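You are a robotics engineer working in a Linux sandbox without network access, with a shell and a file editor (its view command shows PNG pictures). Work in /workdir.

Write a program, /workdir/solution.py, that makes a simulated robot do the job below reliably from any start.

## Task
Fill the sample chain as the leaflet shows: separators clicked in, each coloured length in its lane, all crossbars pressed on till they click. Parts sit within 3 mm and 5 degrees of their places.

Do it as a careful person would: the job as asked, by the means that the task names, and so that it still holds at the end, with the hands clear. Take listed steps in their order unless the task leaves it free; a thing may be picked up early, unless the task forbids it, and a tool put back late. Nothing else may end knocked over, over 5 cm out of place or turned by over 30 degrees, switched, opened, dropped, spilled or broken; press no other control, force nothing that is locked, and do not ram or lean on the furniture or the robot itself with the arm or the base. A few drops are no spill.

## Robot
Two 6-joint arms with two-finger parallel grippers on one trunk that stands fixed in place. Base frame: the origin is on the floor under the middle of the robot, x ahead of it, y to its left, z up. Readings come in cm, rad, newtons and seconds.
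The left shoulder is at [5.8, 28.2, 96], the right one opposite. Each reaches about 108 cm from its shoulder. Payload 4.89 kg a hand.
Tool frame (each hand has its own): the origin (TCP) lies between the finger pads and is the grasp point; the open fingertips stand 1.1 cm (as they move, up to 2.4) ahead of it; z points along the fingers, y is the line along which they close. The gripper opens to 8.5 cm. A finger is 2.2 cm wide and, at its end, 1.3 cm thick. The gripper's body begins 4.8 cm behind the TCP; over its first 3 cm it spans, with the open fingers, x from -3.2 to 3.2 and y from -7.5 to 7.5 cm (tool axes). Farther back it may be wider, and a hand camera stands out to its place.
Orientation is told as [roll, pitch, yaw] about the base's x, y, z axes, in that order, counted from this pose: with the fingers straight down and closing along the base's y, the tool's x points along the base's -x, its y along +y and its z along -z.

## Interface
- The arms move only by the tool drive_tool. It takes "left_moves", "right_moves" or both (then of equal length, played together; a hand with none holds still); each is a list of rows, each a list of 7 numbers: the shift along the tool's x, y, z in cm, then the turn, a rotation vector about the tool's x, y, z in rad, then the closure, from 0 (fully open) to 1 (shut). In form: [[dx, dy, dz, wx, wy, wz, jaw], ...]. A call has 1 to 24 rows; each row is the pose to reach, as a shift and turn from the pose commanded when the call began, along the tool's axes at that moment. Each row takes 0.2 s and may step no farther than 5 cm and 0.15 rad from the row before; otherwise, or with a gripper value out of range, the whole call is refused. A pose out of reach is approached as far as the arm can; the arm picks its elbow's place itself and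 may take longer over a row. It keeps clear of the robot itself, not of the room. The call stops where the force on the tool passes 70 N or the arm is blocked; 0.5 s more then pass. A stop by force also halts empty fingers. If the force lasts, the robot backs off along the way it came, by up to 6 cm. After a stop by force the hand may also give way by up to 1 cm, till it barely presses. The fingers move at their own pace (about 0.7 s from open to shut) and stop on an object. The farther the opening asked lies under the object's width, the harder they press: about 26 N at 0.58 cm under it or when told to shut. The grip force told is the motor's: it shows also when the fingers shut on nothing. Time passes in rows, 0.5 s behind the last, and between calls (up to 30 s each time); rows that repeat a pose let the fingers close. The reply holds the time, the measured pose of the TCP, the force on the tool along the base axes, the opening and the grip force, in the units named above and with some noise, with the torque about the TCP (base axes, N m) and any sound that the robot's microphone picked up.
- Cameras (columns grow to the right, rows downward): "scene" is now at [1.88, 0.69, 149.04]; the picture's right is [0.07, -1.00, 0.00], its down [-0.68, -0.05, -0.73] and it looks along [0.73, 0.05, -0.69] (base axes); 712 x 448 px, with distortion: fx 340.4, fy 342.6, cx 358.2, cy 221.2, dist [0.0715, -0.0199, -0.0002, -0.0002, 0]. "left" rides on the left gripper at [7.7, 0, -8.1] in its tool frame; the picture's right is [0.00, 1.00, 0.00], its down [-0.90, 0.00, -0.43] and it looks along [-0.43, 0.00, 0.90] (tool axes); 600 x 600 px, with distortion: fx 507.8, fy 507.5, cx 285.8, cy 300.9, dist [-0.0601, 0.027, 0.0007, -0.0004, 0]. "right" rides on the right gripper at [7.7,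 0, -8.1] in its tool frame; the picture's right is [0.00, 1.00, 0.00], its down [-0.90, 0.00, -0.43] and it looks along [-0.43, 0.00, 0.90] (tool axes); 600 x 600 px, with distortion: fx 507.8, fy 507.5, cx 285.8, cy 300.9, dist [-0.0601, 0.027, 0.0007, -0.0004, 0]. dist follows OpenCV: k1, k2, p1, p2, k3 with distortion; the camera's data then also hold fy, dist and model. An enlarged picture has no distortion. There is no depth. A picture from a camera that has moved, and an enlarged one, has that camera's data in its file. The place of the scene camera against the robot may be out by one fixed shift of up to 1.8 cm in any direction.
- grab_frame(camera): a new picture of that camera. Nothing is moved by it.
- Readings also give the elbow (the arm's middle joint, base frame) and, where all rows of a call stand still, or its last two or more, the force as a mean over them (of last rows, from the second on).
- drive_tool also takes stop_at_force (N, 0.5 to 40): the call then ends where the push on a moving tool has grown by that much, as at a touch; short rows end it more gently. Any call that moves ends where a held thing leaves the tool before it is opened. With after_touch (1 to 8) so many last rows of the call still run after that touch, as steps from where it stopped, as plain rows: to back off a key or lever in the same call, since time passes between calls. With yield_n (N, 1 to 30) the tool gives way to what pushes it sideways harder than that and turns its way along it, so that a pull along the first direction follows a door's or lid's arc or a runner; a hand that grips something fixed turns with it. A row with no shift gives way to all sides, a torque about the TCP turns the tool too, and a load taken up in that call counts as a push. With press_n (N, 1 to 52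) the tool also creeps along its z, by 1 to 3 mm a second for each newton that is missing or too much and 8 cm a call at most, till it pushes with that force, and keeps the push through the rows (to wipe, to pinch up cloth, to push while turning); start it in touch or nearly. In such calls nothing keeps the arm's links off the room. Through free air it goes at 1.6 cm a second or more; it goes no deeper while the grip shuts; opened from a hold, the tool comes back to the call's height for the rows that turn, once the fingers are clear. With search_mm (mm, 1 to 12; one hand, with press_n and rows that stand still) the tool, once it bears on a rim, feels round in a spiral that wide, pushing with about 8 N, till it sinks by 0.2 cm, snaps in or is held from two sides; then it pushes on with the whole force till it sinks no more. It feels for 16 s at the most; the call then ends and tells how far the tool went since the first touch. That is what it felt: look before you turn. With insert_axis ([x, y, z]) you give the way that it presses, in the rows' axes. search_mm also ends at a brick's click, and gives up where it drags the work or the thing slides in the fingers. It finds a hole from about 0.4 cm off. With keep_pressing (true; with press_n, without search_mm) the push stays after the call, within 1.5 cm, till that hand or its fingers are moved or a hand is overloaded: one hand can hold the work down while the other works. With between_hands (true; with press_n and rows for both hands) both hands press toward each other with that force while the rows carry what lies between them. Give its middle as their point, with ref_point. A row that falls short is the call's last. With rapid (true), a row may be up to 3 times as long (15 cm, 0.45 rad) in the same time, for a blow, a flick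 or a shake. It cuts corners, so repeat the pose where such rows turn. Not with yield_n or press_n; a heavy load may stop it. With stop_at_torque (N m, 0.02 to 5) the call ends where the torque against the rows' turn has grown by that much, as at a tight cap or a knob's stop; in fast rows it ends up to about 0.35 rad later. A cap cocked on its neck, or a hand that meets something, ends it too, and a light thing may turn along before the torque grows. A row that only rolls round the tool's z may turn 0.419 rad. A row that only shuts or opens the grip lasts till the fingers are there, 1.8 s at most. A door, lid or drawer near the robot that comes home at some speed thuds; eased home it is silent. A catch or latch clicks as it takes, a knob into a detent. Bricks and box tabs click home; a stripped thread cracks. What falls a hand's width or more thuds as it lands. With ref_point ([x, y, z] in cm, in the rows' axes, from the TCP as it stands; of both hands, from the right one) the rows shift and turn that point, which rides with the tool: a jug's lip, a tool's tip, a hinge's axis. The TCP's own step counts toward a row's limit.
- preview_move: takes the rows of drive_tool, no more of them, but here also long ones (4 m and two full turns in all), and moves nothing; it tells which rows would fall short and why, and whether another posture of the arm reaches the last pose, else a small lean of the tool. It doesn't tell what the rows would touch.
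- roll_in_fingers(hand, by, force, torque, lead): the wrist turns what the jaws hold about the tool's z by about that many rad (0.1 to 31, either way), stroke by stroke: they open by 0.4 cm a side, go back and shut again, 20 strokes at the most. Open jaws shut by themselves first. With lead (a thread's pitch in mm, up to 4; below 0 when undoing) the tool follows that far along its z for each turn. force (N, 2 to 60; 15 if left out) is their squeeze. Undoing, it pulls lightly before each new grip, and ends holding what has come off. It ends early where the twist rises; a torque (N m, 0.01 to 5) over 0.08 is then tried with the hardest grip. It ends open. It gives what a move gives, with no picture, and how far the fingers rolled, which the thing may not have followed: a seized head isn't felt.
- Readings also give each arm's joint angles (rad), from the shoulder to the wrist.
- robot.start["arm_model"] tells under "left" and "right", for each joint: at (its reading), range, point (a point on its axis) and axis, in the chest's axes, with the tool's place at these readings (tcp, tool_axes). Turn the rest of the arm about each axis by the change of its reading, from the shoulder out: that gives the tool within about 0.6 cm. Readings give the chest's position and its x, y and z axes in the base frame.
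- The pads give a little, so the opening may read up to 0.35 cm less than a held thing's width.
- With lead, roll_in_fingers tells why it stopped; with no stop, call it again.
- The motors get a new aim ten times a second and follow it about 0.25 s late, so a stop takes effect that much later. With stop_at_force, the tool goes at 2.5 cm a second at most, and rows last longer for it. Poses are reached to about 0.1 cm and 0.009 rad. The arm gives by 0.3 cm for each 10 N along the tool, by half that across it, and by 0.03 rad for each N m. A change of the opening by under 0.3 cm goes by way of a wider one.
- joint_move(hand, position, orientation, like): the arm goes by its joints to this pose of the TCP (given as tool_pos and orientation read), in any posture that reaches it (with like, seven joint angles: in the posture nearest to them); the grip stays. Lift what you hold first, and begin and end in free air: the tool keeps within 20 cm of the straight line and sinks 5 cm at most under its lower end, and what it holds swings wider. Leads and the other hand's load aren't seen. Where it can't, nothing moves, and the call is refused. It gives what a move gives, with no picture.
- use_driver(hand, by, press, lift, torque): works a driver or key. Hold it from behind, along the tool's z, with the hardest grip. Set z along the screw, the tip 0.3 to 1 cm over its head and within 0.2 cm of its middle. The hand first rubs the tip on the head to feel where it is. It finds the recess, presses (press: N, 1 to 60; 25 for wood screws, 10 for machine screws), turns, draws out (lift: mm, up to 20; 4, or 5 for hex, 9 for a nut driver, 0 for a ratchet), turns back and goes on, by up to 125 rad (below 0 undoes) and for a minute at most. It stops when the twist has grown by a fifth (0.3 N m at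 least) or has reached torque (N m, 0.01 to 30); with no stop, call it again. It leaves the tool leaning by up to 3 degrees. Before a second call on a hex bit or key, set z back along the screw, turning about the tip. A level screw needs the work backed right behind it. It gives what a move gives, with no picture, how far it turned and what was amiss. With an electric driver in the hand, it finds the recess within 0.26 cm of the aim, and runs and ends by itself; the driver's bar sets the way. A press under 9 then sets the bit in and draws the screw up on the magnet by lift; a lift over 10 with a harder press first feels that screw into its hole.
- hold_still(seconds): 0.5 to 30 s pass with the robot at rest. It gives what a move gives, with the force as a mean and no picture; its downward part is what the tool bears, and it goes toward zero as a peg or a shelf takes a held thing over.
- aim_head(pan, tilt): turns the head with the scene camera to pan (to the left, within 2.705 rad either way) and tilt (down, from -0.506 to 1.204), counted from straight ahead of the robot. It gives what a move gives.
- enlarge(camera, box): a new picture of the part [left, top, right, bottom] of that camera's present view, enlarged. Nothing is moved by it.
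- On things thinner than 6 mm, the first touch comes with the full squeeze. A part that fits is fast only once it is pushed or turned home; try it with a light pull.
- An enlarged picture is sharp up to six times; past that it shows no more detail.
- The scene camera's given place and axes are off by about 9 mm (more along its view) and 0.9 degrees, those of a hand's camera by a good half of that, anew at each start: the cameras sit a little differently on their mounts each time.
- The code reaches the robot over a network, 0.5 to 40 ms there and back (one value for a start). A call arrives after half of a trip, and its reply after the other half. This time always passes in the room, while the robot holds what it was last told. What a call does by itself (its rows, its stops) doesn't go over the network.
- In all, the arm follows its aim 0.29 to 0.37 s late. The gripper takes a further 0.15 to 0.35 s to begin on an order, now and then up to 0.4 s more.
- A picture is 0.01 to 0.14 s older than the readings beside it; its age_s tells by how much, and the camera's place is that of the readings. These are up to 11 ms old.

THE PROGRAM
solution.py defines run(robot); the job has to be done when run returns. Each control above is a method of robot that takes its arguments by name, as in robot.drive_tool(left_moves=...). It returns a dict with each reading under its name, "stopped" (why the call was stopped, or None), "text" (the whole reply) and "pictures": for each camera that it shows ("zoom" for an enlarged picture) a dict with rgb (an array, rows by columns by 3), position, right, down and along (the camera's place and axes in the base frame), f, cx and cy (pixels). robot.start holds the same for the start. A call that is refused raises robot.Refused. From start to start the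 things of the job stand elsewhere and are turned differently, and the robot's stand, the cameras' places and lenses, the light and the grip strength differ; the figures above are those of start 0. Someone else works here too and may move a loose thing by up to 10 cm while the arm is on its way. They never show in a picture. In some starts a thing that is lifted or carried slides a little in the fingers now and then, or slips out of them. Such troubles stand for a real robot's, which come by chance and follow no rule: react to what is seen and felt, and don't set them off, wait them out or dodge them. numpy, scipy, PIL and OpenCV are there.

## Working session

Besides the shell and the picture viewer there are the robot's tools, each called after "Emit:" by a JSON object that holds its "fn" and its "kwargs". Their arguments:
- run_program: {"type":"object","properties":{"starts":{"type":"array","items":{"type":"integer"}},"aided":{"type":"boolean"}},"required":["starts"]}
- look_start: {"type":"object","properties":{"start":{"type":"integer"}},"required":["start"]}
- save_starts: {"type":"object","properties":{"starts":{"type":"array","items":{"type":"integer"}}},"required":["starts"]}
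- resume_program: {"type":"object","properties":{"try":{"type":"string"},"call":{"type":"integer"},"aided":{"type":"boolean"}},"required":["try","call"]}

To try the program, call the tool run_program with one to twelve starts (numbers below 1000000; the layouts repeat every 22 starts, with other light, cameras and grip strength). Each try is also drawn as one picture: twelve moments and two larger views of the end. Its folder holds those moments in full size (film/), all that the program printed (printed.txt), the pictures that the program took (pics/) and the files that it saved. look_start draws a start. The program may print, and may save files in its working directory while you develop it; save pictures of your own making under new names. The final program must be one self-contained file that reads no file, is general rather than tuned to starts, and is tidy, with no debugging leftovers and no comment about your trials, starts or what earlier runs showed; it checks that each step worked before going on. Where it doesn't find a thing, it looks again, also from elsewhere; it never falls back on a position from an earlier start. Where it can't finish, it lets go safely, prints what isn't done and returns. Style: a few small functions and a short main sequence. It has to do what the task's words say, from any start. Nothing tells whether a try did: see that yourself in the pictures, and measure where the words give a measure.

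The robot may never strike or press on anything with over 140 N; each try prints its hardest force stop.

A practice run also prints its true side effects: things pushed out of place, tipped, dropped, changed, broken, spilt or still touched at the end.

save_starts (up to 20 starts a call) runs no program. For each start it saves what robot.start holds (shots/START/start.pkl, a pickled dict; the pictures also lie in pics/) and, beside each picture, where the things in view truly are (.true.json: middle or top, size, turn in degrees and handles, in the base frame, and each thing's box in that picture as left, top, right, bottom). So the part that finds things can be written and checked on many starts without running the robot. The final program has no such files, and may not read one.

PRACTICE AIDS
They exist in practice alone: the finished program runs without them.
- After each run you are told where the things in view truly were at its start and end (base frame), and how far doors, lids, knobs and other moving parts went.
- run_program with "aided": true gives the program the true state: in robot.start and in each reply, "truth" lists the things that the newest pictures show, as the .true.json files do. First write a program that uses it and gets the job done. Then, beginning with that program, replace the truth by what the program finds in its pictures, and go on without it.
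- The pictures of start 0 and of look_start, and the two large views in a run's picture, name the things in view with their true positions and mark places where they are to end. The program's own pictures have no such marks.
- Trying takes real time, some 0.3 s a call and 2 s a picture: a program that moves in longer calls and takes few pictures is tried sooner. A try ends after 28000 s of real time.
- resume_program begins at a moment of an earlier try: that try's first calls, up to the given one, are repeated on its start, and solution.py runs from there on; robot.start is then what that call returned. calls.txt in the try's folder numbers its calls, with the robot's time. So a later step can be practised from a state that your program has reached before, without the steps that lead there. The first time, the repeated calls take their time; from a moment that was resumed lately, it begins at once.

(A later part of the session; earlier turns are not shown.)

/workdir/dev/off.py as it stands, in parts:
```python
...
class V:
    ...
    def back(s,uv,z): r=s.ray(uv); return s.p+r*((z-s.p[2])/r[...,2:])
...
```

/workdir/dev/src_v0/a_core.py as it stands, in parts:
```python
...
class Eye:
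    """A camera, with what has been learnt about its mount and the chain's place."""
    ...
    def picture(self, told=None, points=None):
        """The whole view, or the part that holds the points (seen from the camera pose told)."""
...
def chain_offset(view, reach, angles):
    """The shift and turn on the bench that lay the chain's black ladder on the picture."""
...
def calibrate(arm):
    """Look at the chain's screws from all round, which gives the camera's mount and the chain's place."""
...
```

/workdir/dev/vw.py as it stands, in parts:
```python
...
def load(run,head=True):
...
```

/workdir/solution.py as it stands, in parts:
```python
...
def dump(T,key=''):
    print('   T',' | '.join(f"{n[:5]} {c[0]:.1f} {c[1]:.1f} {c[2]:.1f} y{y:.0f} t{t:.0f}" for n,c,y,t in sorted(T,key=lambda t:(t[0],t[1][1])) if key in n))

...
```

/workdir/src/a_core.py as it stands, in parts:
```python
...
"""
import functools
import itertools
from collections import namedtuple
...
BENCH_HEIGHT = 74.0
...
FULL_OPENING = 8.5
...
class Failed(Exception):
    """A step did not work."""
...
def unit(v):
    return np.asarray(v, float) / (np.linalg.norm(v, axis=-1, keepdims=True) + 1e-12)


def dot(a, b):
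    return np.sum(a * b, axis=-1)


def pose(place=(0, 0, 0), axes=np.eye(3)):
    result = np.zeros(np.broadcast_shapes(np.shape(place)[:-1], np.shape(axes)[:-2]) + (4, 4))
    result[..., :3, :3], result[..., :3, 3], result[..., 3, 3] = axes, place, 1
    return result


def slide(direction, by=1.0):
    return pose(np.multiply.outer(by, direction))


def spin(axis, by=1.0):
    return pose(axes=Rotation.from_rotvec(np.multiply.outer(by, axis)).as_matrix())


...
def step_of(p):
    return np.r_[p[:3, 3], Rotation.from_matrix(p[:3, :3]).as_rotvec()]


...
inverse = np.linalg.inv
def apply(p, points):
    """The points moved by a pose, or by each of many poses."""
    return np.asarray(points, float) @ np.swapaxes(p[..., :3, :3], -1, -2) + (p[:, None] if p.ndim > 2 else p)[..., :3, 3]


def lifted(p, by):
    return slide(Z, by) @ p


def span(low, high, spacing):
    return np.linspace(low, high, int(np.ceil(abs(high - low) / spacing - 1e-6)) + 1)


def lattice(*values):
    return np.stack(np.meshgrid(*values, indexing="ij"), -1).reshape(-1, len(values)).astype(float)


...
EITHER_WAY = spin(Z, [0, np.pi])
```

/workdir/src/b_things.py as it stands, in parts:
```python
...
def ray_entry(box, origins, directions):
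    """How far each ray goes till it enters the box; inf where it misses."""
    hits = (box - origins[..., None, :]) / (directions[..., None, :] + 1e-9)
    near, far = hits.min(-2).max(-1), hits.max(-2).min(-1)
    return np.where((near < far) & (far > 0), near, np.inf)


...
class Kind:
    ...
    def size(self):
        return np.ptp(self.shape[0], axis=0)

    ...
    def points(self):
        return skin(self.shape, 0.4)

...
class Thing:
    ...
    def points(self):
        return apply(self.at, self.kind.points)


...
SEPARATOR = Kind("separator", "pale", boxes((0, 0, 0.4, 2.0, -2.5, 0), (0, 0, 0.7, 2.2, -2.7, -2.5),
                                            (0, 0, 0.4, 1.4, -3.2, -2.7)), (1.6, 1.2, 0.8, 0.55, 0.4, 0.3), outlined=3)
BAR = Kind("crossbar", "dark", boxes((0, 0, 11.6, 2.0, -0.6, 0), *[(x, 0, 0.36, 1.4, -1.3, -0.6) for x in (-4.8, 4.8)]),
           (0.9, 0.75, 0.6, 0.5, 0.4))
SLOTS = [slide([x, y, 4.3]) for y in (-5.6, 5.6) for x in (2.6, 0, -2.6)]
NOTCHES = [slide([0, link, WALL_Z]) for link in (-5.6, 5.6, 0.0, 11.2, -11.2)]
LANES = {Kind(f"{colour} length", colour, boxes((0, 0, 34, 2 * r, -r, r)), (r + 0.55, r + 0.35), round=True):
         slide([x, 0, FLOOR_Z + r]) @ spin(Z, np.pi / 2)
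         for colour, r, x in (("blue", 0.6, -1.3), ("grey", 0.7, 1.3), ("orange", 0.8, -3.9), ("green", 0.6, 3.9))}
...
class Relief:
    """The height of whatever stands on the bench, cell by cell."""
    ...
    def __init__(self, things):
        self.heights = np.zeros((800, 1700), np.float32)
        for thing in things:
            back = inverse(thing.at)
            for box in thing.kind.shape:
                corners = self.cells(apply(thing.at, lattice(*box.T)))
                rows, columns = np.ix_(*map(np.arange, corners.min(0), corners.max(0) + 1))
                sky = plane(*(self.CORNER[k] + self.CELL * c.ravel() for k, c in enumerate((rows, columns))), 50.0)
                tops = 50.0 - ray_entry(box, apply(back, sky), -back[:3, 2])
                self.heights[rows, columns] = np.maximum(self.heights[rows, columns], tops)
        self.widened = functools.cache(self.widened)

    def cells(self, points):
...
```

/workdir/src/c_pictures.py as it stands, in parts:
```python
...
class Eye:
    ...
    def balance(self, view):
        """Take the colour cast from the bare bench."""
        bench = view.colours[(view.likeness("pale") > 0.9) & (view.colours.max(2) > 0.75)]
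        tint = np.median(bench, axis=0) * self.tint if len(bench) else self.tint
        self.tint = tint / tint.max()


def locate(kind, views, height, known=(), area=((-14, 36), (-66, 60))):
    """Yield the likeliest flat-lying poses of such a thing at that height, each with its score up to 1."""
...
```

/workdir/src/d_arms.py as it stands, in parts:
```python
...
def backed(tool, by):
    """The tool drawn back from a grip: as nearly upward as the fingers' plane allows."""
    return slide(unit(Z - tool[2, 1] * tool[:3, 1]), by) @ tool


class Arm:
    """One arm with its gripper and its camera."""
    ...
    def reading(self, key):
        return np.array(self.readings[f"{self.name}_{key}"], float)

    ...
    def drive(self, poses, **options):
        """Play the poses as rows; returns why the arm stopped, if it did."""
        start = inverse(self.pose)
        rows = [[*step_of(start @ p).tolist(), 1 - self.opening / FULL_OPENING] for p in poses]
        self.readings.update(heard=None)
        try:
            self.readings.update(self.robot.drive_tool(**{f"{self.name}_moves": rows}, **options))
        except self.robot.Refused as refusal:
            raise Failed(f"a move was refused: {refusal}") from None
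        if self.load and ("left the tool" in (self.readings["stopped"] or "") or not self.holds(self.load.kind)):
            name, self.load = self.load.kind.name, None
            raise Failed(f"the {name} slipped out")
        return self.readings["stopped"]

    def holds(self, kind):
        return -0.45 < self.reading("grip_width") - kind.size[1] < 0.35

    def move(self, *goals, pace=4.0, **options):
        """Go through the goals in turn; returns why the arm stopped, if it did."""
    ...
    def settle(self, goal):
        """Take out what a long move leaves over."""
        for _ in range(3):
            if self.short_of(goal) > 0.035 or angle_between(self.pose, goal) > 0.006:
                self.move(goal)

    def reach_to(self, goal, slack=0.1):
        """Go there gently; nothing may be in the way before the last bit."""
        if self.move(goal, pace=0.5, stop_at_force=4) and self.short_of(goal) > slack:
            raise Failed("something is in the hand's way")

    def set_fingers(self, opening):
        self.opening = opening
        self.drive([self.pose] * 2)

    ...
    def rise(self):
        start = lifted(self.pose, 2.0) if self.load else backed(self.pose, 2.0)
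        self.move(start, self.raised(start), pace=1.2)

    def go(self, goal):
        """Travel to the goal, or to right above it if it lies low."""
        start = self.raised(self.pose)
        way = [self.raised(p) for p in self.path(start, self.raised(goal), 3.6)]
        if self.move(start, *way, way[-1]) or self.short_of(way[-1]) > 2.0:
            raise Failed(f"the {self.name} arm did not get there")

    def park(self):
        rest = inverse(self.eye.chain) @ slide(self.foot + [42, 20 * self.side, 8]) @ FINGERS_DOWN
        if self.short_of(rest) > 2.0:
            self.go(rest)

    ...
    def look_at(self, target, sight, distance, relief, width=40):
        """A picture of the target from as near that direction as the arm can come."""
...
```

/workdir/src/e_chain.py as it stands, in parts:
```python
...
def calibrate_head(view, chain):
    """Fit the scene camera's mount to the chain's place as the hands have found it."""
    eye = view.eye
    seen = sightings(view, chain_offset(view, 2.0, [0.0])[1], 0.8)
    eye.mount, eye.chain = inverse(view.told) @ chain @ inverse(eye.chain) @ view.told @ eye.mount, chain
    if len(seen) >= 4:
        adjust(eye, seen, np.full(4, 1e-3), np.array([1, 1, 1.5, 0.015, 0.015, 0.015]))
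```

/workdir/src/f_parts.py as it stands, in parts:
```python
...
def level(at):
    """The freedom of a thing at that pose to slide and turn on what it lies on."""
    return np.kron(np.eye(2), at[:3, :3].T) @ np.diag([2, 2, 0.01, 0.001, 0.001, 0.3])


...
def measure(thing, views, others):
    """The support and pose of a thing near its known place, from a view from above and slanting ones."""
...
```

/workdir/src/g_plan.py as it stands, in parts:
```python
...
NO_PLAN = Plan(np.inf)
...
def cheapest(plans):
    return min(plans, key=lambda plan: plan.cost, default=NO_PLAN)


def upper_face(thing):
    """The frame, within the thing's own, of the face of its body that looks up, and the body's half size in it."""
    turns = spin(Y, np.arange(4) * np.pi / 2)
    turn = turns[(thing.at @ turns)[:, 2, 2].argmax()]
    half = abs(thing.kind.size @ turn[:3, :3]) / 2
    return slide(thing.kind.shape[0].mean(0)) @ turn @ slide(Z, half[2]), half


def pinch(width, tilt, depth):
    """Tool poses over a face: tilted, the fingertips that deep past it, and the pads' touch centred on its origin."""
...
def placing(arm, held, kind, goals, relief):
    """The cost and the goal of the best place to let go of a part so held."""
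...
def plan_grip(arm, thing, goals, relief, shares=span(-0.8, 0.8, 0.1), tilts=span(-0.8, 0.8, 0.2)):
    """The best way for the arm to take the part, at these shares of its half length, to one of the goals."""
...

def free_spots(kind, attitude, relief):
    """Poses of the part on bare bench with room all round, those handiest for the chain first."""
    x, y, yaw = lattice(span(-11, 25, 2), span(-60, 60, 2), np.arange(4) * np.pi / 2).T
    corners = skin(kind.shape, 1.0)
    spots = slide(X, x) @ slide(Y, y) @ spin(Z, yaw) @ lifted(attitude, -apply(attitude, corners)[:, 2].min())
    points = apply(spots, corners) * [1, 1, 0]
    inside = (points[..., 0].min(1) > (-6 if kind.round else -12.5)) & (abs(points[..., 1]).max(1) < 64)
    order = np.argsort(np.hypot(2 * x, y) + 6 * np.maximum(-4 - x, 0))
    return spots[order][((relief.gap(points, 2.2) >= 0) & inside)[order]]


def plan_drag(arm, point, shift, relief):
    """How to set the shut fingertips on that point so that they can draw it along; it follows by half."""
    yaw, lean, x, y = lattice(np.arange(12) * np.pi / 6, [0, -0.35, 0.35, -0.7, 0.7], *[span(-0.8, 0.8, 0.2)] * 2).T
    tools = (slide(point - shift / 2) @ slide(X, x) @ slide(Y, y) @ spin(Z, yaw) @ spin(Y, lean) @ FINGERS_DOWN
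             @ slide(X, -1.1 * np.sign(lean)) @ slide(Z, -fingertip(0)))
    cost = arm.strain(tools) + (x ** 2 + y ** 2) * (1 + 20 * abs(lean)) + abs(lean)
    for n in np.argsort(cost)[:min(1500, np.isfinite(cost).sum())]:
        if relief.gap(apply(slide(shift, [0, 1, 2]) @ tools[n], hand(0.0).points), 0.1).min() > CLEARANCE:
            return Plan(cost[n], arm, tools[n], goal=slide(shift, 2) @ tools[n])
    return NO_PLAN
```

```bash
cd /workdir && sed -i 's/@ slide(X, -1.1 \* np.sign(lean))/@ slide(X, 1.1 * np.sign(lean))/; s/\*\[span(-0.8, 0.8, 0.2)\] \* 2).T/*[span(-1.2, 1.2, 0.2)] * 2).T/' src/g_plan.py && python3 - <<'EOF'
p='/workdir/src/d_arms.py'
s=open(p).read()
old=s[s.index('        if self.load and ("left the tool"'):s.index('    def holds')]
new='''        lost = self.load and ("left the tool" in (self.readings["stopped"] or "") or not self.holds(self.load.kind))
        if lost and not self.clicked:
            name, self.load = self.load.kind.name, None
            raise Failed(f"the {name} slipped out")
        return self.readings["stopped"]

    @property
    def clicked(self):
        return "snap" in str(self.readings["heard"])

'''
open(p,'w').write(s.replace(old,new))
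EOF
cat > src/h_bench.py <<'EOF'


# ---------------------------------------------------------------- keeping track of the bench

class Bench:
    """What lies where, and the cameras that tell it."""

    def __init__(self, robot):
        readings, ahead = dict(robot.start), slide([78.0, 0.0, BENCH_HEIGHT])
        self.robot, self.head, self.head_told = robot, Eye(robot, "scene", ahead), None
        self.arms = [Arm(robot, name, ahead, readings) for name in ("left", "right")]
        self.loose, self.seated, self.views = [], [], []

    def others(self, thing=None):
        return [other for other in FIXED + self.loose + self.seated if other is not thing]

    def use(self, arm):
        """Park every arm but this one."""
        for other in self.arms:
            if other is not arm:
                other.park()
        return arm

    def nearest(self, place):
        return min(self.arms, key=lambda arm: np.linalg.norm(arm.base - place))

    def overview(self, xs, ys):
        self.use(None)
        return self.head.picture(self.head_told, lattice(xs, ys, [0, 5]))

    def find_chain(self):
        self.use(None)
        self.robot.aim_head(pan=0.0, tilt=0.76)
        self.head_told = self.head.picture().told
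        view = self.overview([-20, 25], [-45, 45])
        self.head.balance(view)
        self.head.chain = self.head.chain @ chain_offset(view, 27.0, span(-0.5, 0.5, 0.1))[1]
        for arm in self.arms:
            arm.eye.chain = self.head.chain
            calibrate(self.use(arm))
        calibrate_head(self.overview([-9, 9], [-20, 20]), self.arms[0].eye.chain)

    def inspect(self, thing, arm=None):
        """Look at the thing from three sides and correct its pose; False if it isn't there."""
        arm, length = self.use(arm or self.nearest(thing.place)), thing.kind.size[0]
        relief, across = Relief(self.others()), spin(Z, np.arctan2(thing.at[1, 1], thing.at[0, 1]) + 0.4)[:3, 0]
        self.views = [arm.look_at(apply(thing.at, X * side * length / 4), unit(0.75 * side * across - Z),
                                  24 + length / 3, relief, length + 9) for side in (0, 1, -1)]
        support, at = measure(thing, self.views, self.others(thing))
        if support > 0.55:
            thing.at = at
        return support > 0.55

    def sweep(self):
        """Pictures of the whole bench from above, by the hands."""
        relief = Relief(self.others())
        return [self.use(self.nearest(place)).look_at(place, -Z, 44, relief, 60)
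                for place in lattice([8], [-48, -24, 0, 24, 48], [0])]

    def missing(self, kind):
        wanted = {BAR: len(NOTCHES), SEPARATOR: len(SLOTS)}.get(kind, 1)
        return wanted - sum(thing.kind is kind for thing in self.others())

    def find(self, kind, views):
        """Take a close look at the likeliest places till all things of this kind are known."""
        known = [thing for thing in self.others() if thing.kind is not PLATE and not (kind is RACK and thing.kind is BAR)]
        for _, at in itertools.islice(locate(kind, views, 2.0 if kind.round else kind.rest, known), self.missing(kind) + 2):
            thing = Thing(kind, at)
            if self.inspect(thing) and not any(other.kind is kind and np.linalg.norm(other.place - thing.place) < 1
                                               for other in self.others()):
                self.loose.append(thing)
                if kind is STAND:
                    self.check_sockets(thing)
            if not self.missing(kind):
                return

    def check_sockets(self, stand):
        for at in stand.at @ pose(SOCKETS):
            if fit(Thing(SEPARATOR, at), self.views, level(at) / 20, 0.2, self.others()) > 0.45:
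                self.loose.append(Thing(SEPARATOR, at))

    def take_stock(self):
        """Find every loose thing anew: first from the head, then from above."""
        self.loose = []
        for look in (lambda: [self.overview([-14, 36], ys) for ys in ((-66, -16), (-27, 27), (16, 66))], self.sweep):
            look = functools.cache(look)
            for kind in (*LANES, STAND, TRAY, RACK, BAR):
                if self.missing(kind):
                    self.find(kind, look())
EOF
cat > src/i_actions.py <<'EOF'


# ---------------------------------------------------------------- handling parts

def pick(bench, thing, plan):
    """Take the part as planned, after a last look from right above it."""
    arm, before = bench.use(plan.arm), thing.at
    arm.opening = plan.opening
    arm.go(backed(plan.tool, 5.0))
    support = fit(thing, [arm.look()], level(before) / 8, 0.4, bench.others(thing))
    if support < 0.3 or np.linalg.norm(thing.place - before[:3, 3]) > 0.6:
        raise Failed(f"the {thing.kind.name} has been moved")
    tool = thing.at @ inverse(before) @ plan.tool
    arm.reach_to(backed(tool, 2.0))
    arm.settle(backed(tool, 2.0))
    arm.reach_to(tool, 0.25)
    arm.set_fingers(0.0)
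    if not arm.holds(thing.kind):
        raise Failed(f"the fingers missed the {thing.kind.name}")
    arm.load = Thing(thing.kind, inverse(arm.pose) @ tool @ plan.held)
    arm.load.at[1, 3] = 0
    bench.loose.remove(thing)
    arm.rise()
    return arm


def release(arm, where):
    """Open the fingers, note the part in that list and draw back."""
    part, arm.load = Thing(arm.load.kind, arm.pose @ arm.load.at), None
    where.append(part)
    arm.set_fingers(round(part.kind.size[1] + 0.6, 1))
    arm.rise()


def put_down(bench, arm, goal):
    """Lower the part till it touches."""
    tool = goal @ inverse(arm.load.at)
    arm.go(tool)
    if not arm.move(lifted(tool, 0.7), pace=0.5, stop_at_force=2):
        arm.move(lifted(tool, -0.4), pace=0.1, stop_at_force=1.5)
    release(arm, bench.loose)


def put_anywhere(bench, arm):
    """Set the held part down on a free spot, the way up that it is."""
    relief, part = Relief(bench.others()), Thing(arm.load.kind, arm.pose @ arm.load.at)
    _, goal = placing(arm, arm.load.at, part.kind, free_spots(part, relief)[:60], relief)
    if goal is None:
        raise Failed(f"there is no room to put the {part.kind.name} down")
    put_down(bench, arm, goal)


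def gauge(arm, goal):
    """Measure how the part sits in the fingers, holding it beside its goal against the pale bench."""
    tool = goal @ inverse(arm.load.at)
    arm.go(slide(X, 4.5 * np.sign(tool[0, 0])) @ tool)
    part = Thing(arm.load.kind, arm.pose @ arm.load.at)
    if fit(part, [arm.look()], IN_HAND, 0.6) > 0.4:
        arm.load.at = inverse(arm.pose) @ part.at
        arm.load.at[1, 3] = 0


def press_home(arm, goal, force):
    """Feel the part into its seat and push; True if it clicks."""
    tool = goal @ inverse(arm.load.at)
    down = (-tool[2, :3]).tolist()
    arm.go(tool)
    arm.move(lifted(tool, 1.0), pace=0.5, stop_at_force=4)
    arm.settle(lifted(tool, 1.0))
    arm.drive([arm.pose] * 4, press_n=force, search_mm=4, insert_axis=down)
    if not arm.clicked and arm.pose[2, 3] < tool[2, 3] + 0.3:
        arm.drive([arm.pose] * 12, press_n=1.4 * force, insert_axis=down)
    return arm.clicked


def click_in(bench, arm, seat):
    """Seat the held part, or else put it down for a fresh grip."""
    kind = arm.load.kind
    _, goal = placing(arm, arm.load.at, kind, seat @ EITHER_WAY, Relief(bench.others()))
    for _ in range(0 if goal is None else 3):
        if kind is BAR:
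            gauge(arm, goal)
        if press_home(arm, goal, 20 if kind is BAR else 14):
            release(arm, bench.seated)
            bench.seated[-1].at = seat
            return
        arm.rise()
    put_anywhere(bench, arm)


def lay(bench, arm, goal):
    """Let a length go as low over its lane as the fingers can come."""
    tool = goal @ inverse(arm.load.at)
    arm.go(tool)
    if not arm.move(tool, pace=0.5, stop_at_force=3):
        arm.settle(tool)
    release(arm, bench.loose)
    bench.loose[-1].at = LANES[bench.loose[-1].kind]


def hand_over(bench, giver, offer):
    """Hold an upside-down crossbar on end, for the other hand to take by its top; returns that arm."""
    taker = next(arm for arm in bench.arms if arm is not giver)
    giver.go(offer @ inverse(giver.load.at))
    giver.settle(offer @ inverse(giver.load.at))
    tool = min(offer @ pinch(BAR.size[1], [0.45], 0.9) @ EITHER_WAY, key=taker.strain)
    taker.opening = 3.6
    taker.go(tool @ slide(Z, -16))
    taker.move(tool @ slide(Z, -4))
    taker.reach_to(tool)
    taker.settle(tool)
    taker.set_fingers(0.0)
    if not taker.holds(BAR):
        raise Failed("the other hand missed the crossbar")
    giver.load, taker.load = None, Thing(BAR, inverse(taker.pose) @ offer)
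    giver.set_fingers(3.6)
    giver.move(giver.pose @ slide(Z, -8))
    return bench.use(taker)


def drag(bench, plan):
    """Draw a part along under the shut fingertips, pressing lightly."""
    arm = bench.use(plan.arm)
    arm.opening = 0.0
    arm.go(plan.tool)
    arm.reach_to(lifted(plan.tool, 0.9))
    arm.settle(lifted(plan.tool, 0.9))
    if arm.move(lifted(plan.tool, -0.4), pace=0.1, stop_at_force=2):
        start, end = lifted(np.array([plan.tool, plan.goal]), arm.pose[2, 3] - plan.tool[2, 3] - 0.1)
        arm.move(start, start, end, end, pace=0.15)
    arm.rise()


# ---------------------------------------------------------------- choosing the next step

Step = namedtuple("Step", "cost arm do")


def in_chain(thing):
    return (abs(thing.points[:, :2]) < [6.0, 17.5]).all(1).any()


def in_lane(length):
    off = length.place - LANES[length.kind][:3, 3]
    return (abs(off) < [0.9, 8.0, 0.45]).all() and abs(length.at[1, 0]) > 0.99


def trim(bench, length, relief):
    """Accept a length that lies true in its lane, or roll it nearer."""
    off, skew = (length.place - LANES[length.kind][:3, 3]) * [1, 1, 0], length.at[0, 0] / length.at[1, 0]
    if np.linalg.norm(off) < 0.16 and abs(skew) < 0.05:
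        return Step(0, None, lambda: (bench.loose.remove(length), bench.seated.append(length)))
    y = 8.4 * np.sign(skew * off[0])
    point = length.place + [skew * (y - off[1]), y - off[1], length.kind.size[2] / 2]
    shift = np.clip(-off - X * skew * y * (abs(skew) >= 0.05), -0.8, 0.8)
    plan = cheapest(plan_drag(arm, point, shift, relief) for arm in bench.arms)
    return Step(plan.cost, plan.arm, lambda: drag(bench, plan))


def offer_to(arm):
    """Where this arm holds a crossbar on end, its top toward the other arm."""
    return pose([-2, 0, 14], np.column_stack([Z, -arm.side * X, -arm.side * Y]))


def onward(bench, thing, seat, relief):
    """The step that takes the part toward its seat."""
    kind = thing.kind
    if kind.round:
        goals = np.vstack([lifted(goal, span(0.1, 4.3, 0.3)) for goal in seat @ EITHER_WAY])
        plan = cheapest(plan_grip(arm, thing, goals, relief, span(-0.3, 0.3, 0.06)) for arm in bench.arms)
        return Step(plan.cost, plan.arm, lambda: lay(bench, pick(bench, thing, plan), plan.goal))
    if kind is BAR and thing.at[2, 2] < 0:
        plan = cheapest(plan_grip(arm, Thing(BAR, at), offer_to(arm)[None], relief, [-0.6, -0.7], [-0.45, -0.6])
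                        for arm in bench.arms for at in thing.at @ EITHER_WAY)
        return Step(plan.cost + 2, plan.arm,
                    lambda: click_in(bench, hand_over(bench, pick(bench, thing, plan), plan.goal), seat))
    tilts = span(-0.6, 0.6, 0.2) if thing.at[2, 2] > 0.7 else [-0.8, 0.8]
    plan = cheapest(plan_grip(arm, thing, seat @ EITHER_WAY, relief, span(-0.3, 0.3, 0.1), tilts) for arm in bench.arms)
    return Step(plan.cost, plan.arm, lambda: click_in(bench, pick(bench, thing, plan), seat))


def aside(bench, thing, seat, relief):
    """The step that takes the part to a free spot, from which it can go on to its seat if it has one."""
    spots = free_spots(thing, relief)
    if seat is not None:
        spots = (spot for spot in spots[:40] if onward(bench, Thing(thing.kind, spot), seat, relief).cost < np.inf)
    spots = np.array(list(itertools.islice(spots, 8)))
    plan = cheapest(plan_grip(arm, thing, spots, relief) for arm in bench.arms)
    return Step(plan.cost + 10, plan.arm, lambda: put_down(bench, pick(bench, thing, plan), plan.goal))


def nudge(bench, thing, relief):
    """The step that tips a part off its edge, or draws it to where the fingers have more room."""
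    face, half = upper_face(thing)
    point = (thing.at @ face)[:3, 3]
    if on_edge(thing):
        point = thing.place + (thing.at[:3, 1] * np.sign(thing.at[2, 1])) * half[1]
        shifts = [-0.8 * unit(thing.at[:3, thing.kind.size.argmin()] * [1, 1, 0])]
    else:
        turn, share = lattice(np.arange(12) * np.pi / 6, [0.6, 1.2, 1.8]).T
        shifts = spin(Z, turn)[:, :3, 0] * share[:, None] * half[1]
        beside = apply(thing.at @ face, lattice(span(-half[0], half[0], 0.5), span(-2, 2, 0.2) + 0.1, [-0.5]))
        beside += np.sign(dot(beside - point, thing.at[:3, 1]))[:, None] * thing.at[:3, 1] * half[1]
        room = (relief.gap((beside + shifts[:, None])[:, :, None], 0) > 0).mean(1)
        free = relief.gap(thing.points + shifts[:, None], 0) > min(0, relief.gap(thing.points, 0)) - 0.15
        order = np.argsort(-room - 0.01 * shifts @ unit(bench.nearest(point).base - point))
        shifts = shifts[order][free[order]]
    plans = (cheapest(plan_drag(arm, point, shift, relief) for arm in bench.arms) for shift in shifts[:12])
    plan = next((plan for plan in plans if plan.arm), NO_PLAN)
    return Step(plan.cost + 20, plan.arm, lambda: drag(bench, plan))


def on_edge(thing):
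    return abs(thing.at[2, 1]) > 0.65


def choices(bench, thing, seat):
    """The steps that may be taken with this part, the most direct first. Without a seat it only has to make way."""
    relief = Relief(bench.others(thing))
    if seat is not None and thing.kind.round and in_lane(thing):
        yield trim(bench, thing, relief)
    if not on_edge(thing):
        if seat is not None:
            yield onward(bench, thing, seat, relief)
        yield aside(bench, thing, seat, relief)
    yield nudge(bench, thing, relief)


def advance(bench, kind, seat):
    """Take one step toward filling the seat; loose parts in the chain come first."""
    def options(thing):
        return choices(bench, thing, seat if thing.kind is kind else None)

    parts = [thing for thing in bench.loose if thing.kind.depths]
    parts = [thing for thing in parts if in_chain(thing)] or [thing for thing in parts if thing.kind is kind]
    for steps in itertools.zip_longest(*map(options, parts), fillvalue=Step(np.inf, None, None)):
        step, thing = min(zip(steps, parts), key=lambda pair: pair[0].cost)
        if step.cost < np.inf:
            if not bench.inspect(thing, step.arm):
                raise Failed(f"the {thing.kind.name} is not where it was")
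            return next((step.do for step in options(thing) if step.cost < np.inf), lambda: None)()
    raise Failed(f"no {kind.name} could be found or reached")
EOF
cat > src/z_main.py <<'EOF'


# ---------------------------------------------------------------- the job

def let_go(bench):
    """Leave both hands empty and above everything."""
    for arm in sorted(bench.arms, key=lambda arm: arm.load is not None):
        with contextlib.suppress(Failed):
            if arm.load:
                put_anywhere(bench, arm)
        with contextlib.suppress(Failed):
            arm.load = None
            arm.set_fingers(round(min(float(arm.reading("grip_width")) + 0.6, FULL_OPENING), 1))
            arm.rise()
            arm.park()


def fill(bench, kind, seat):
    """Work on one seat till it is filled, looking at everything anew after a mishap."""
    count = len(bench.seated)
    for _ in range(16):
        try:
            advance(bench, kind, seat)
        except Failed as mishap:
            print(f"Trying again: {mishap}.")
            let_go(bench)
            bench.take_stock()
        if len(bench.seated) > count:
            return
    raise Failed(f"a {kind.name} could not be put in its place")


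def run(robot):
    bench = Bench(robot)
    seats = [*((SEPARATOR, slot) for slot in SLOTS), *LANES.items(), *((BAR, notch) for notch in NOTCHES)]
    try:
        bench.find_chain()
        bench.take_stock()
        for kind, seat in seats:
            fill(bench, kind, seat)
        print("The chain is filled.")
    except Failed as trouble:
        print(f"Stopped: {trouble}. Not done: {', '.join(kind.name for kind, _ in seats[len(bench.seated):])}.")
    let_go(bench)
EOF
python3 - <<'EOF'
def sub(path, old, new, count=1):
    s=open(path).read()
    assert old in s, (path, old)
    open(path,'w').write(s.replace(old,new,count))
sub('/workdir/src/a_core.py','import functools\n','import contextlib\nimport functools\n')
g='/workdir/src/g_plan.py'
sub(g,'''def free_spots(kind, attitude, relief):
    """Poses of the part on bare bench with room all round, those handiest for the chain first."""
''','''def free_spots(thing, relief):
    """Poses of the part, with the same face up, on bare bench with room all round; the handiest first."""
    kind, attitude = thing.kind, pose(axes=upper_face(thing)[0][:3, :3].T)
''')
EOF
cat > dev/dbg.py <<'EOF'


# ======================================================= dev only
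import pickle, builtins, time as _time, traceback
np.set_printoptions(precision=2, suppress=True, linewidth=200)
_log=open('log.txt','w'); _T0=_time.time(); _S={'n':0,'rec':[],'robot':None,'bench':None}
def print(*a): builtins.print(*a,file=_log,flush=True)
def ps(at):
    return '(%.2f %.2f %.2f | yaw %.0f xz %.2f yz %.2f zz %.2f)'%(*at[:3,3],np.degrees(np.arctan2(at[1,0],at[0,0])),at[2,0],at[2,1],at[2,2])
class _Robot:
    def __init__(s,r): s.r=r; s.start=r.start; s.Refused=r.Refused; s.truth=None
    def __getattr__(s,k):
        def call(**kw):
            _S['n']+=1; out=getattr(s.r,k)(**kw); s.last=out
            if out.get('truth'): s.truth=out['truth']
            return out
        return call
def _truth(thing,eye):
    T=_S['robot'].truth
    if not T: return ''
    key={'rack':'cable rest','tray':'crossbar stand','stand':'separator stand'}.get(thing.kind.name,thing.kind.name.split()[0])
    c=[t for t in T if (t['name']==key or (thing.kind.round and key in t['name']))]
    if not c: return ' T:none'
    mid=apply(thing.at,np.array([thing.kind.shape[:,0].min(0),thing.kind.shape[:,1].max(0)]).mean(0))
    P=[apply(inverse(eye.chain),t['centre'])*[1,1,0]+Z*(t['centre'][2]-74) for t in c]
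    k=int(np.argmin([np.linalg.norm(p-mid) for p in P]))
    return ' T:err %s yaw %s tilt %s'%(mid-P[k],c[k]['yaw'],c[k]['tilt'])
def _vrec(v): return dict(n=v.n,name=v.eye.name,chain=v.eye.chain,mount=v.eye.mount,tint=v.tint,own=[(o.at,o.kind.shape[1,0,1]*2) for o in v.own])
def _trec(ts): return [(t.kind.name,t.at.copy()) for t in ts]
def _wrap(owner,name,after=None,before=None):
    g=globals(); f=getattr(owner,name) if owner else g[name]
    def w(*a,**k):
        pre=before(*a,**k) if before else None
        t=_time.process_time(); r=f(*a,**k)
        if after: after(r,pre,_time.process_time()-t,*a,**k)
        return r
    setattr(owner,name,w) if owner else g.__setitem__(name,w)
def _pic(v,pre,dt,eye,*a,**k): v.n=_S['n']; v.tint=eye.tint.copy()
_wrap(Eye,'picture',_pic)
def _drv(r,pre,dt,arm,poses,**o):
    st=arm.readings
    if r or st['heard'] or 'press_n' in o or _S.get('trace'):
        print('   #%d t%.0f %s'%(_S['n'],st['time'],arm.name[0]),{k:v for k,v in o.items() if k!='insert_axis'},'at',arm.pose[:3,3],'load',(arm.pose@arm.load.at)[:3,3] if arm.load else None,'F',arm.reading('wrist_force'),'w',arm.reading('grip_width'),st['heard'],(r or '')[:110])
_wrap(Arm,'drive',_drv)
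def _meas(r,pre,dt,thing,views,others):
    print(' #%d measure %s %s sup %.2f %s moved %.2f %.1fs'%(_S['n'],views[0].eye.name[0],thing.kind.name,r[0],ps(r[1]),np.linalg.norm(r[1][:3,3]-thing.place),dt)+_truth(Thing(thing.kind,r[1]),views[0].eye))
    _S['rec'].append(dict(what='measure',n=_S['n'],thing=_trec([thing])[0],views=[_vrec(v) for v in views],others=_trec(others),result=r,truth=_S['robot'].truth))
_wrap(None,'measure',_meas)
import sys as _sys
def _fit(r,pre,dt,thing,views,freedom,reach=1.0,others=()):
    who=_sys._getframe(2).f_code.co_name
    if who in('pick','gauge','check_sockets'):
        print('  #%d %s fit %s sup %.2f step %s'%(_S['n'],who,thing.kind.name,r,step_of(inverse(pre)@thing.at))+_truth(thing,views[0].eye))
        _S['rec'].append(dict(what=who,n=_S['n'],thing=(thing.kind.name,pre),views=[_vrec(v) for v in views],others=_trec(others),result=(r,thing.at.copy()),truth=_S['robot'].truth))
_wrap(None,'fit',_fit,lambda thing,*a,**k:thing.at.copy())
def _pick(bench,thing,plan):
    print(' #%d PICK %s %s cost %.2f open %.1f toolz %s held %s -> %s'%(_S['n'],plan.arm.name,thing.kind.name,plan.cost,plan.opening,plan.tool[:3,2],plan.held[:3,3],ps(plan.goal)))
_wrap(None,'pick',None,_pick)
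_wrap(None,'drag',None,lambda bench,plan:print(' #%d DRAG %s at %s by %s'%(_S['n'],plan.arm.name,plan.tool[:3,3],plan.goal[:3,3]-plan.tool[:3,3])))
for _n in('hand_over','put_down','put_anywhere','let_go'): _wrap(None,_n,None,lambda *a,_n=_n:print(' #%d %s'%(_S['n'],_n)))
def _state(bench):
    return dict(n=_S['n'],cal={e.name:(e.chain,e.mount,e.tint) for e in [bench.head]+[a.eye for a in bench.arms]},told=bench.head_told,loose=_trec(bench.loose),seated=_trec(bench.seated),opening=[a.opening for a in bench.arms])
def _adv(bench,kind,seat):
    print('#%d t%.0f real %.0f cpu %.0f ADVANCE %s %s seated %d'%(_S['n'],bench.arms[0].readings['time'],_time.time()-_T0,_time.process_time(),kind.name,seat[:3,3],len(bench.seated)))
    _S['rec'].append(dict(what='state',**_state(bench))); _save()
_wrap(None,'advance',None,_adv)
_wrap(None,'calibrate',lambda r,p,dt,arm:print('#%d calibrated'%_S['n'],arm.name,ps(arm.eye.chain),step_of(arm.eye.mount),arm.eye.tint,'%.1fs'%dt))
def _find(bench,kind,views):
    print('#%d find %s x%d'%(_S['n'],kind.name,bench.missing(kind)))
    _S['rec'].append(dict(what='find',n=_S['n'],kind=kind.name,views=[_vrec(v) for v in views],others=_trec(bench.others())))
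_wrap(Bench,'find',None,_find)
_wrap(Bench,'__init__',lambda r,p,dt,b,robot:_S.update(bench=b))
def _save(): pickle.dump(_S['rec'],open('rec.pkl','wb'))
KINDS={k.name:k for k in(*LANES,STAND,TRAY,RACK,BAR,SEPARATOR,CHAIN,PLATE,BACKDROP)}
_run=run
def run(robot):
    r=_S['robot']=_Robot(robot)
    try: globals().get('experiment',_run)(r)
    except Exception: print(traceback.format_exc()); builtins.print(traceback.format_exc()[-600:])
    finally:
        _save(); b=_S['bench']; print('END #%d real %.0f cpu %.0f'%(_S['n'],_time.time()-_T0,_time.process_time()))
        if b: pickle.dump(_state(b),open('end.pkl','wb'))
        builtins.print('seated',len(b.seated) if b else None,'calls',_S['n'],'retries',[l.strip()[14:] for l in open('log.txt') if l.startswith('Trying')][:8])
EOF
cat > dev/mk.py <<'EOF'
import sys,glob,re
# mk.py clean | mk.py [exp.py [run ncall]]
src=''.join(open(f).read() for f in sorted(glob.glob('/workdir/src/*.py')))
if sys.argv[1:2]!=['clean']:
    src+=open('/workdir/dev/dbg.py').read()
    if len(sys.argv)>2:
        import pickle,json,numpy as np
        run,n=sys.argv[2],int(sys.argv[3])
        st=[r for r in pickle.load(open(f'/workdir/runs/{run}/rec.pkl','rb')) if r['what']=='state' and r['n']==n][-1]
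        lens={c:json.load(open(f'/workdir/runs/{run}/pics/000_{c}.json')) for c in('left','right','scene')}
        import base64
        src+=f'''
import base64
ST=pickle.loads(base64.b64decode({base64.b64encode(pickle.dumps(st))!r}))
LENS={lens!r}
def resumed(robot):
    robot.start=dict(robot.start); robot.start.update(robot.hold_still(seconds=0.5))
    robot.start['pictures']={{c:dict(l,rgb=np.zeros((448,712,3) if c=='scene' else (600,600,3),np.uint8)) for c,l in LENS.items()}}
    b=Bench(robot); _S['n']+=ST['n']
    for e in [b.head]+[a.eye for a in b.arms]: e.chain,e.mount,e.tint=ST['cal'][e.name]
    for a,o in zip(b.arms,ST['opening']): a.opening=o
    b.head_told=ST['told']; b.loose,b.seated=([Thing(KINDS[n],at) for n,at in ST[k]] for k in('loose','seated'))
    return b
'''
    if len(sys.argv)>1: src+=open(sys.argv[1]).read()
open('/workdir/solution.py','w').write(src); compile(src,'solution.py','exec'); print(len(src.splitlines()),'lines')
EOF
python3 dev/mk.py; python3 -m pyflakes solution.py 2>&1 | head
```

```text
1297 lines
python3.13: No module named pyflakes
```

```bash
cd /workdir && cat > dev/fake.py <<'EOF'
import pickle,glob,sys,types,time
exec(compile(''.join(open(f).read() for f in sorted(glob.glob('/workdir/src/*.py'))),'src','exec'))
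np.set_printoptions(precision=2, suppress=True, linewidth=190)
def ps(at):
    return '(%.1f %.1f %.1f | yaw %.0f xz %.2f yz %.2f zz %.2f)'%(*at[:3,3],np.degrees(np.arctan2(at[1,0],at[0,0])),at[2,0],at[2,1],at[2,2])
KINDS={k.name:k for k in(*LANES,STAND,TRAY,RACK,BAR,SEPARATOR,CHAIN,PLATE,BACKDROP)}
def fake(chain):
    st=pickle.load(open('/workdir/shots/0/start.pkl','rb'))
    b=Bench(types.SimpleNamespace(start=st))
    for a in b.arms: a.eye.chain=chain
    return b
def from_truth(run):
    log,cal=pickle.load(open(f'/workdir/runs/{run}/views.pkl','rb'))
    b=fake(cal['left'][0]); T=next(d for tag,d,cam in log if tag=='truth')
    for t in T:
        c=apply(inverse(cal['left'][0]),t['centre']); c[2]=t['centre'][2]-74; y=np.radians(t['yaw']); n=t['name']
        k={'crossbar':BAR,'separator':SEPARATOR,'separator stand':STAND,'crossbar stand':TRAY,'cable rest':RACK}.get(n) or next((k for k in LANES if k.colour in n and 'sample' in n),None)
        if k is None: continue
        at=slide(c)@spin(Z,y+(0 if k.round or k is RACK else np.pi/2))
        if k is BAR and t['tilt']>40: at=at@spin(X,np.radians(t['tilt']))
        mid=np.array([k.shape[:,0].min(0),k.shape[:,1].max(0)]).mean(0)
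        b.loose.append(Thing(k,at@slide(-mid)))
    return b
EOF
cat > tmp/a.py <<'EOF'
exec(open('/workdir/dev/fake.py').read())
b=from_truth('011_start'+sys.argv[1])
for t in b.loose: print(t.kind.name,ps(t.at))
def pick(bench,thing,plan): print('      tool',plan.arm.name,plan.tool[:3,3],plan.tool[:3,2],'open',plan.opening,'held',plan.held[:3,3],'goal',ps(plan.goal))
def click_in(*a): pass
lay=hand_over=put_down=click_in
def drag(b,plan): print('      drag',plan.tool[:3,3],plan.goal[:3,3]-plan.tool[:3,3])
def show(t,seat):
    t0=time.time()
    for k,s in enumerate(choices(b,t,seat)):
        print(t.kind.name,ps(t.at),'rung',k,'cost %.2f'%s.cost,'%.1fs'%(time.time()-t0))
        if s.cost<np.inf: s.do(); break
for t in list(b.loose):
    if t.kind.depths and in_chain(t): show(t,None); b.loose.remove(t)
for t,s in zip([t for t in b.loose if t.kind is SEPARATOR],SLOTS): show(t,s); b.loose.remove(t); b.seated.append(Thing(SEPARATOR,s))
for k,s in LANES.items():
    for t in [t for t in b.loose if t.kind is k]: show(t,s); b.loose.remove(t)
    b.seated.append(Thing(k,s))
for t,s in zip([t for t in b.loose if t.kind is BAR],NOTCHES): show(t,s); b.loose.remove(t); b.seated.append(Thing(BAR,s))
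EOF
timeout 300 python3 tmp/a.py 3
```

```text
orange length (17.9 10.7 2.2 | yaw -99 xz 0.00 yz 0.00 zz 1.00)
blue length (25.1 9.6 2.0 | yaw -99 xz 0.00 yz 0.00 zz 1.00)
grey length (21.5 10.2 2.1 | yaw -99 xz 0.00 yz 0.00 zz 1.00)
green length (14.4 11.2 2.0 | yaw -99 xz 0.00 yz 0.00 zz 1.00)
separator (-7.1 35.6 3.9 | yaw -9 xz 0.00 yz 0.00 zz 1.00)
separator (-8.0 30.1 3.9 | yaw -9 xz 0.00 yz 0.00 zz 1.00)
separator (-2.6 34.8 3.9 | yaw -9 xz 0.00 yz 0.00 zz 1.00)
separator (-3.6 29.3 3.9 | yaw -9 xz 0.00 yz 0.00 zz 1.00)
separator (1.8 34.2 3.9 | yaw -9 xz 0.00 yz 0.00 zz 1.00)
separator (0.9 28.7 3.9 | yaw -9 xz 0.00 yz 0.00 zz 1.00)
crossbar (-4.3 -19.7 1.4 | yaw -11 xz 0.00 yz 0.00 zz 1.00)
crossbar (-8.5 -42.3 -0.1 | yaw -63 xz 0.00 yz 0.00 zz -1.00)
crossbar (2.5 -40.8 1.9 | yaw -115 xz 0.00 yz 0.00 zz 1.00)
crossbar (10.1 -25.9 2.1 | yaw -115 xz 0.00 yz 0.00 zz 1.00)
crossbar (27.3 -15.4 1.2 | yaw 93 xz 0.00 yz 0.00 zz 1.00)
separator (-7.1 35.6 3.9 | yaw -9 xz 0.00 yz 0.00 zz 1.00) rung 0 cost 0.01 0.8s
      tool left [-7.1  35.64  4.7 ] [ 0.  0. -1.] open 3.4 held [-0.   0.   0.8] goal (2.6 -5.6 4.3 | yaw 0 xz 0.00 yz 0.00 zz 1.00)
separator (-8.0 30.1 3.9 | yaw -9 xz 0.00 yz 0.00 zz 1.00) rung 0 cost 0.01 0.6s
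      tool left [-7.99 30.14  4.7 ] [ 0.  0. -1.] open 3.4 held [-0.   0.   0.8] goal (0.0 -5.6 4.3 | yaw 0 xz 0.00 yz 0.00 zz 1.00)
separator (-2.6 34.8 3.9 | yaw -9 xz 0.00 yz 0.00 zz 1.00) rung 0 cost 0.01 0.3s
      tool left [-2.6  34.85  4.7 ] [ 0.  0. -1.] open 3.4 held [-0.   0.   0.8] goal (-2.6 -5.6 4.3 | yaw 0 xz 0.00 yz 0.00 zz 1.00)
separator (-3.6 29.3 3.9 | yaw -9 xz 0.00 yz 0.00 zz 1.00) rung 0 cost 0.01 0.6s
      tool left [-3.59 29.34  4.7 ] [ 0.  0. -1.] open 3.4 held [-0.   0.   0.8] goal (2.6 5.6 4.3 | yaw 0 xz 0.00 yz 0.00 zz 1.00)
separator (1.8 34.2 3.9 | yaw -9 xz 0.00 yz 0.00 zz 1.00) rung 0 cost 0.01 0.5s
      tool left [ 1.8  34.16  4.7 ] [ 0.  0. -1.] open 3.4 held [-0.   0.   0.8] goal (0.0 5.6 4.3 | yaw 0 xz 0.00 yz 0.00 zz 1.00)
separator (0.9 28.7 3.9 | yaw -9 xz 0.00 yz 0.00 zz 1.00) rung 0 cost 0.01 0.5s
      tool left [ 0.91 28.65  4.7 ] [ 0.  0. -1.] open 3.4 held [-0.   0.   0.8] goal (-2.6 5.6 4.3 | yaw 0 xz 0.00 yz 0.00 zz 1.00)
blue length (25.1 9.6 2.0 | yaw -99 xz 0.00 yz 0.00 zz 1.00) rung 0 cost 2.74 0.5s
      tool left [24.31 10.02  3.88] [ 0.35 -0.26 -0.9 ] open 1.7 held [0.11 0.   2.06] goal (-1.3 0.0 2.3 | yaw -90 xz 0.00 yz 0.00 zz 1.00)
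grey length (21.5 10.2 2.1 | yaw -99 xz 0.00 yz 0.00 zz 1.00) rung 0 cost inf 0.7s
grey length (21.5 10.2 2.1 | yaw -99 xz 0.00 yz 0.00 zz 1.00) rung 1 cost inf 2.4s
grey length (21.5 10.2 2.1 | yaw -99 xz 0.00 yz 0.00 zz 1.00) rung 2 cost 21.16 2.5s
      drag [21.73  9.67  5.42] [0.   1.68 0.  ]
orange length (17.9 10.7 2.2 | yaw -99 xz 0.00 yz 0.00 zz 1.00) rung 0 cost 3.08 0.6s
      tool left [17.58 10.74  4.03] [ 0.2  -0.03 -0.98] open 2.5 held [-0.    0.    1.87] goal (-3.9 0.0 5.8 | yaw -90 xz 0.00 yz 0.00 zz 1.00)
green length (14.4 11.2 2.0 | yaw -99 xz 0.00 yz 0.00 zz 1.00) rung 0 cost 2.61 1.3s
      tool left [14.08 11.24  3.83] [ 0.2  -0.03 -0.98] open 2.6 held [-0.    0.    1.87] goal (3.9 0.0 5.9 | yaw -90 xz 0.00 yz 0.00 zz 1.00)
crossbar (-4.3 -19.7 1.4 | yaw -11 xz 0.00 yz 0.00 zz 1.00) rung 0 cost 2.43 0.4s
      tool right [ -2.9  -20.35   3.21] [ 0.04  0.2  -0.98] open 2.5 held [1.5 0.  1.8] goal (0.0 -5.6 5.0 | yaw 0 xz 0.00 yz 0.00 zz 1.00)
crossbar (-8.5 -42.3 -0.1 | yaw -63 xz 0.00 yz 0.00 zz -1.00) rung 0 cost 7.50 0.3s
      tool right [-10.39 -38.64   2.66] [ 0.26 -0.5  -0.83] open 3.4 held [-1.83  0.    4.53] goal (-2.0 0.0 14.0 | yaw 0 xz 1.00 yz 0.00 zz 0.00)
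crossbar (2.5 -40.8 1.9 | yaw -115 xz 0.00 yz 0.00 zz 1.00) rung 0 cost 0.24 0.2s
      tool right [  2.55 -40.84   3.35] [ 0.  0. -1.] open 3.4 held [0.  0.  1.5] goal (0.0 0.0 5.0 | yaw 180 xz 0.00 yz 0.00 zz 1.00)
crossbar (10.1 -25.9 2.1 | yaw -115 xz 0.00 yz 0.00 zz 1.00) rung 0 cost 0.65 0.2s
      tool right [  9.36 -27.55   3.72] [ 0.08  0.18 -0.98] open 3.4 held [-1.42 -0.    2.  ] goal (0.0 11.2 5.0 | yaw 180 xz 0.00 yz 0.00 zz 1.00)
crossbar (27.3 -15.4 1.2 | yaw 93 xz 0.00 yz 0.00 zz 1.00) rung 0 cost inf 0.2s
crossbar (27.3 -15.4 1.2 | yaw 93 xz 0.00 yz 0.00 zz 1.00) rung 1 cost 18.00 0.9s
      tool right [ 26.46 -16.48   3.07] [ 0.49  0.54 -0.68] open 5.2 held [0.33 0.   2.34] goal (-1.0 -22.0 1.3 | yaw 0 xz 0.00 yz 0.00 zz 1.00)
```

```bash
cd /workdir && cat > tmp/ed.py <<'EOF'
def sub(path, old, new, count=1):
    path='/workdir/'+path
    s=open(path).read()
    assert old in s, (path, old)
    open(path,'w').write(s.replace(old,new,count))
def between(path, a, b, new):
    path='/workdir/'+path
    s=open(path).read(); i=s.index(a); j=s.index(b,i) if b else len(s)
    open(path,'w').write(s[:i]+new+s[j:])
EOF
python3 - <<'EOF'
exec(open('/workdir/tmp/ed.py').read())
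sub('src/b_things.py','''                tops = 50.0 - ray_entry(box, apply(back, sky), -back[:3, 2])
''','''                tops = 50.0 - ray_entry(box, apply(back, sky), -back[:3, 2])
                if thing.kind.round:
                    tops -= box[1, 1] - np.sqrt(np.maximum(box[1, 1] ** 2 - apply(back, sky)[..., 1] ** 2, 0))
''')
between('src/i_actions.py','def advance',None,'''def advance(bench, seats):
    """Take one step toward filling one of the seats, given by kind; loose parts in the chain come first."""
    def options(thing):
        return choices(bench, thing, seats.get(thing.kind))

    parts = [thing for thing in bench.loose if thing.kind.depths]
    parts = [thing for thing in parts if in_chain(thing)] or [thing for thing in parts if thing.kind in seats]
    for steps in itertools.zip_longest(*map(options, parts), fillvalue=Step(np.inf, None, None)):
        step, thing = min(zip(steps, parts), key=lambda pair: pair[0].cost)
        if step.cost < np.inf:
            if not bench.inspect(thing, step.arm):
                raise Failed(f"the {thing.kind.name} is not where it was")
            return next((step.do for step in options(thing) if step.cost < np.inf), lambda: None)()
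    raise Failed(f"no {' or '.join(kind.name for kind in seats)} could be found or reached")
''')
between('src/z_main.py','def fill',None,'''def fill(bench, seats):
    """Work till one of the seats is filled, looking at everything anew after a mishap."""
    count = len(bench.seated)
    for _ in range(16):
        try:
            advance(bench, seats)
        except Failed as mishap:
            print(f"Trying again: {mishap}.")
            let_go(bench)
            bench.take_stock()
        if len(bench.seated) > count:
            return
    raise Failed("too many attempts")


def run(robot):
    bench = Bench(robot)
    try:
        bench.find_chain()
        bench.take_stock()
        for slot in SLOTS:
            fill(bench, {SEPARATOR: slot})
        for _ in LANES:
            fill(bench, LANES)
        for notch in NOTCHES:
            fill(bench, {BAR: notch})
        print("The chain is filled.")
    except Failed as trouble:
        print(f"Stopped: {trouble}.")
    let_go(bench)
''')
sub('dev/dbg.py','''def _adv(bench,kind,seat):
    print('#%d t%.0f real %.0f cpu %.0f ADVANCE %s %s seated %d'%(_S['n'],bench.arms[0].readings['time'],_time.time()-_T0,_time.process_time(),kind.name,seat[:3,3],len(bench.seated)))''','''def _adv(bench,seats):
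    kind,seat=next(iter(seats.items()))
    print('#%d t%.0f real %.0f cpu %.0f ADVANCE %s %s seated %d'%(_S['n'],bench.arms[0].readings['time'],_time.time()-_T0,_time.process_time(),kind.name,seat[:3,3],len(bench.seated)))
    _S['fails']=sum(l.startswith('Trying') for l in open('log.txt'))
    if _S['fails']>_S.get('maxfail',3): raise RuntimeError('too many failures (dev)')''')
EOF
timeout 300 python3 tmp/a.py 3 | grep -A1 "length.*rung"; python3 dev/mk.py
```

```text
blue length (25.1 9.6 2.0 | yaw -99 xz 0.00 yz 0.00 zz 1.00) rung 0 cost 2.74 0.6s
      tool left [24.31 10.02  3.88] [ 0.35 -0.26 -0.9 ] open 1.7 held [0.11 0.   2.06] goal (-1.3 0.0 2.3 | yaw -90 xz 0.00 yz 0.00 zz 1.00)
grey length (21.5 10.2 2.1 | yaw -99 xz 0.00 yz 0.00 zz 1.00) rung 0 cost 2.75 0.6s
      tool left [20.83 10.31  3.82] [ 0.38 -0.06 -0.92] open 1.9 held [-0.    0.    1.87] goal (1.3 0.0 3.6 | yaw -90 xz 0.00 yz 0.00 zz 1.00)
orange length (17.9 10.7 2.2 | yaw -99 xz 0.00 yz 0.00 zz 1.00) rung 0 cost 3.08 1.4s
      tool left [17.58 10.74  4.03] [ 0.2  -0.03 -0.98] open 2.5 held [-0.    0.    1.87] goal (-3.9 0.0 5.8 | yaw -90 xz 0.00 yz 0.00 zz 1.00)
green length (14.4 11.2 2.0 | yaw -99 xz 0.00 yz 0.00 zz 1.00) rung 0 cost 2.61 1.6s
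      tool left [14.08 11.24  3.83] [ 0.2  -0.03 -0.98] open 2.6 held [-0.    0.    1.87] goal (3.9 0.0 5.9 | yaw -90 xz 0.00 yz 0.00 zz 1.00)
1305 lines
```

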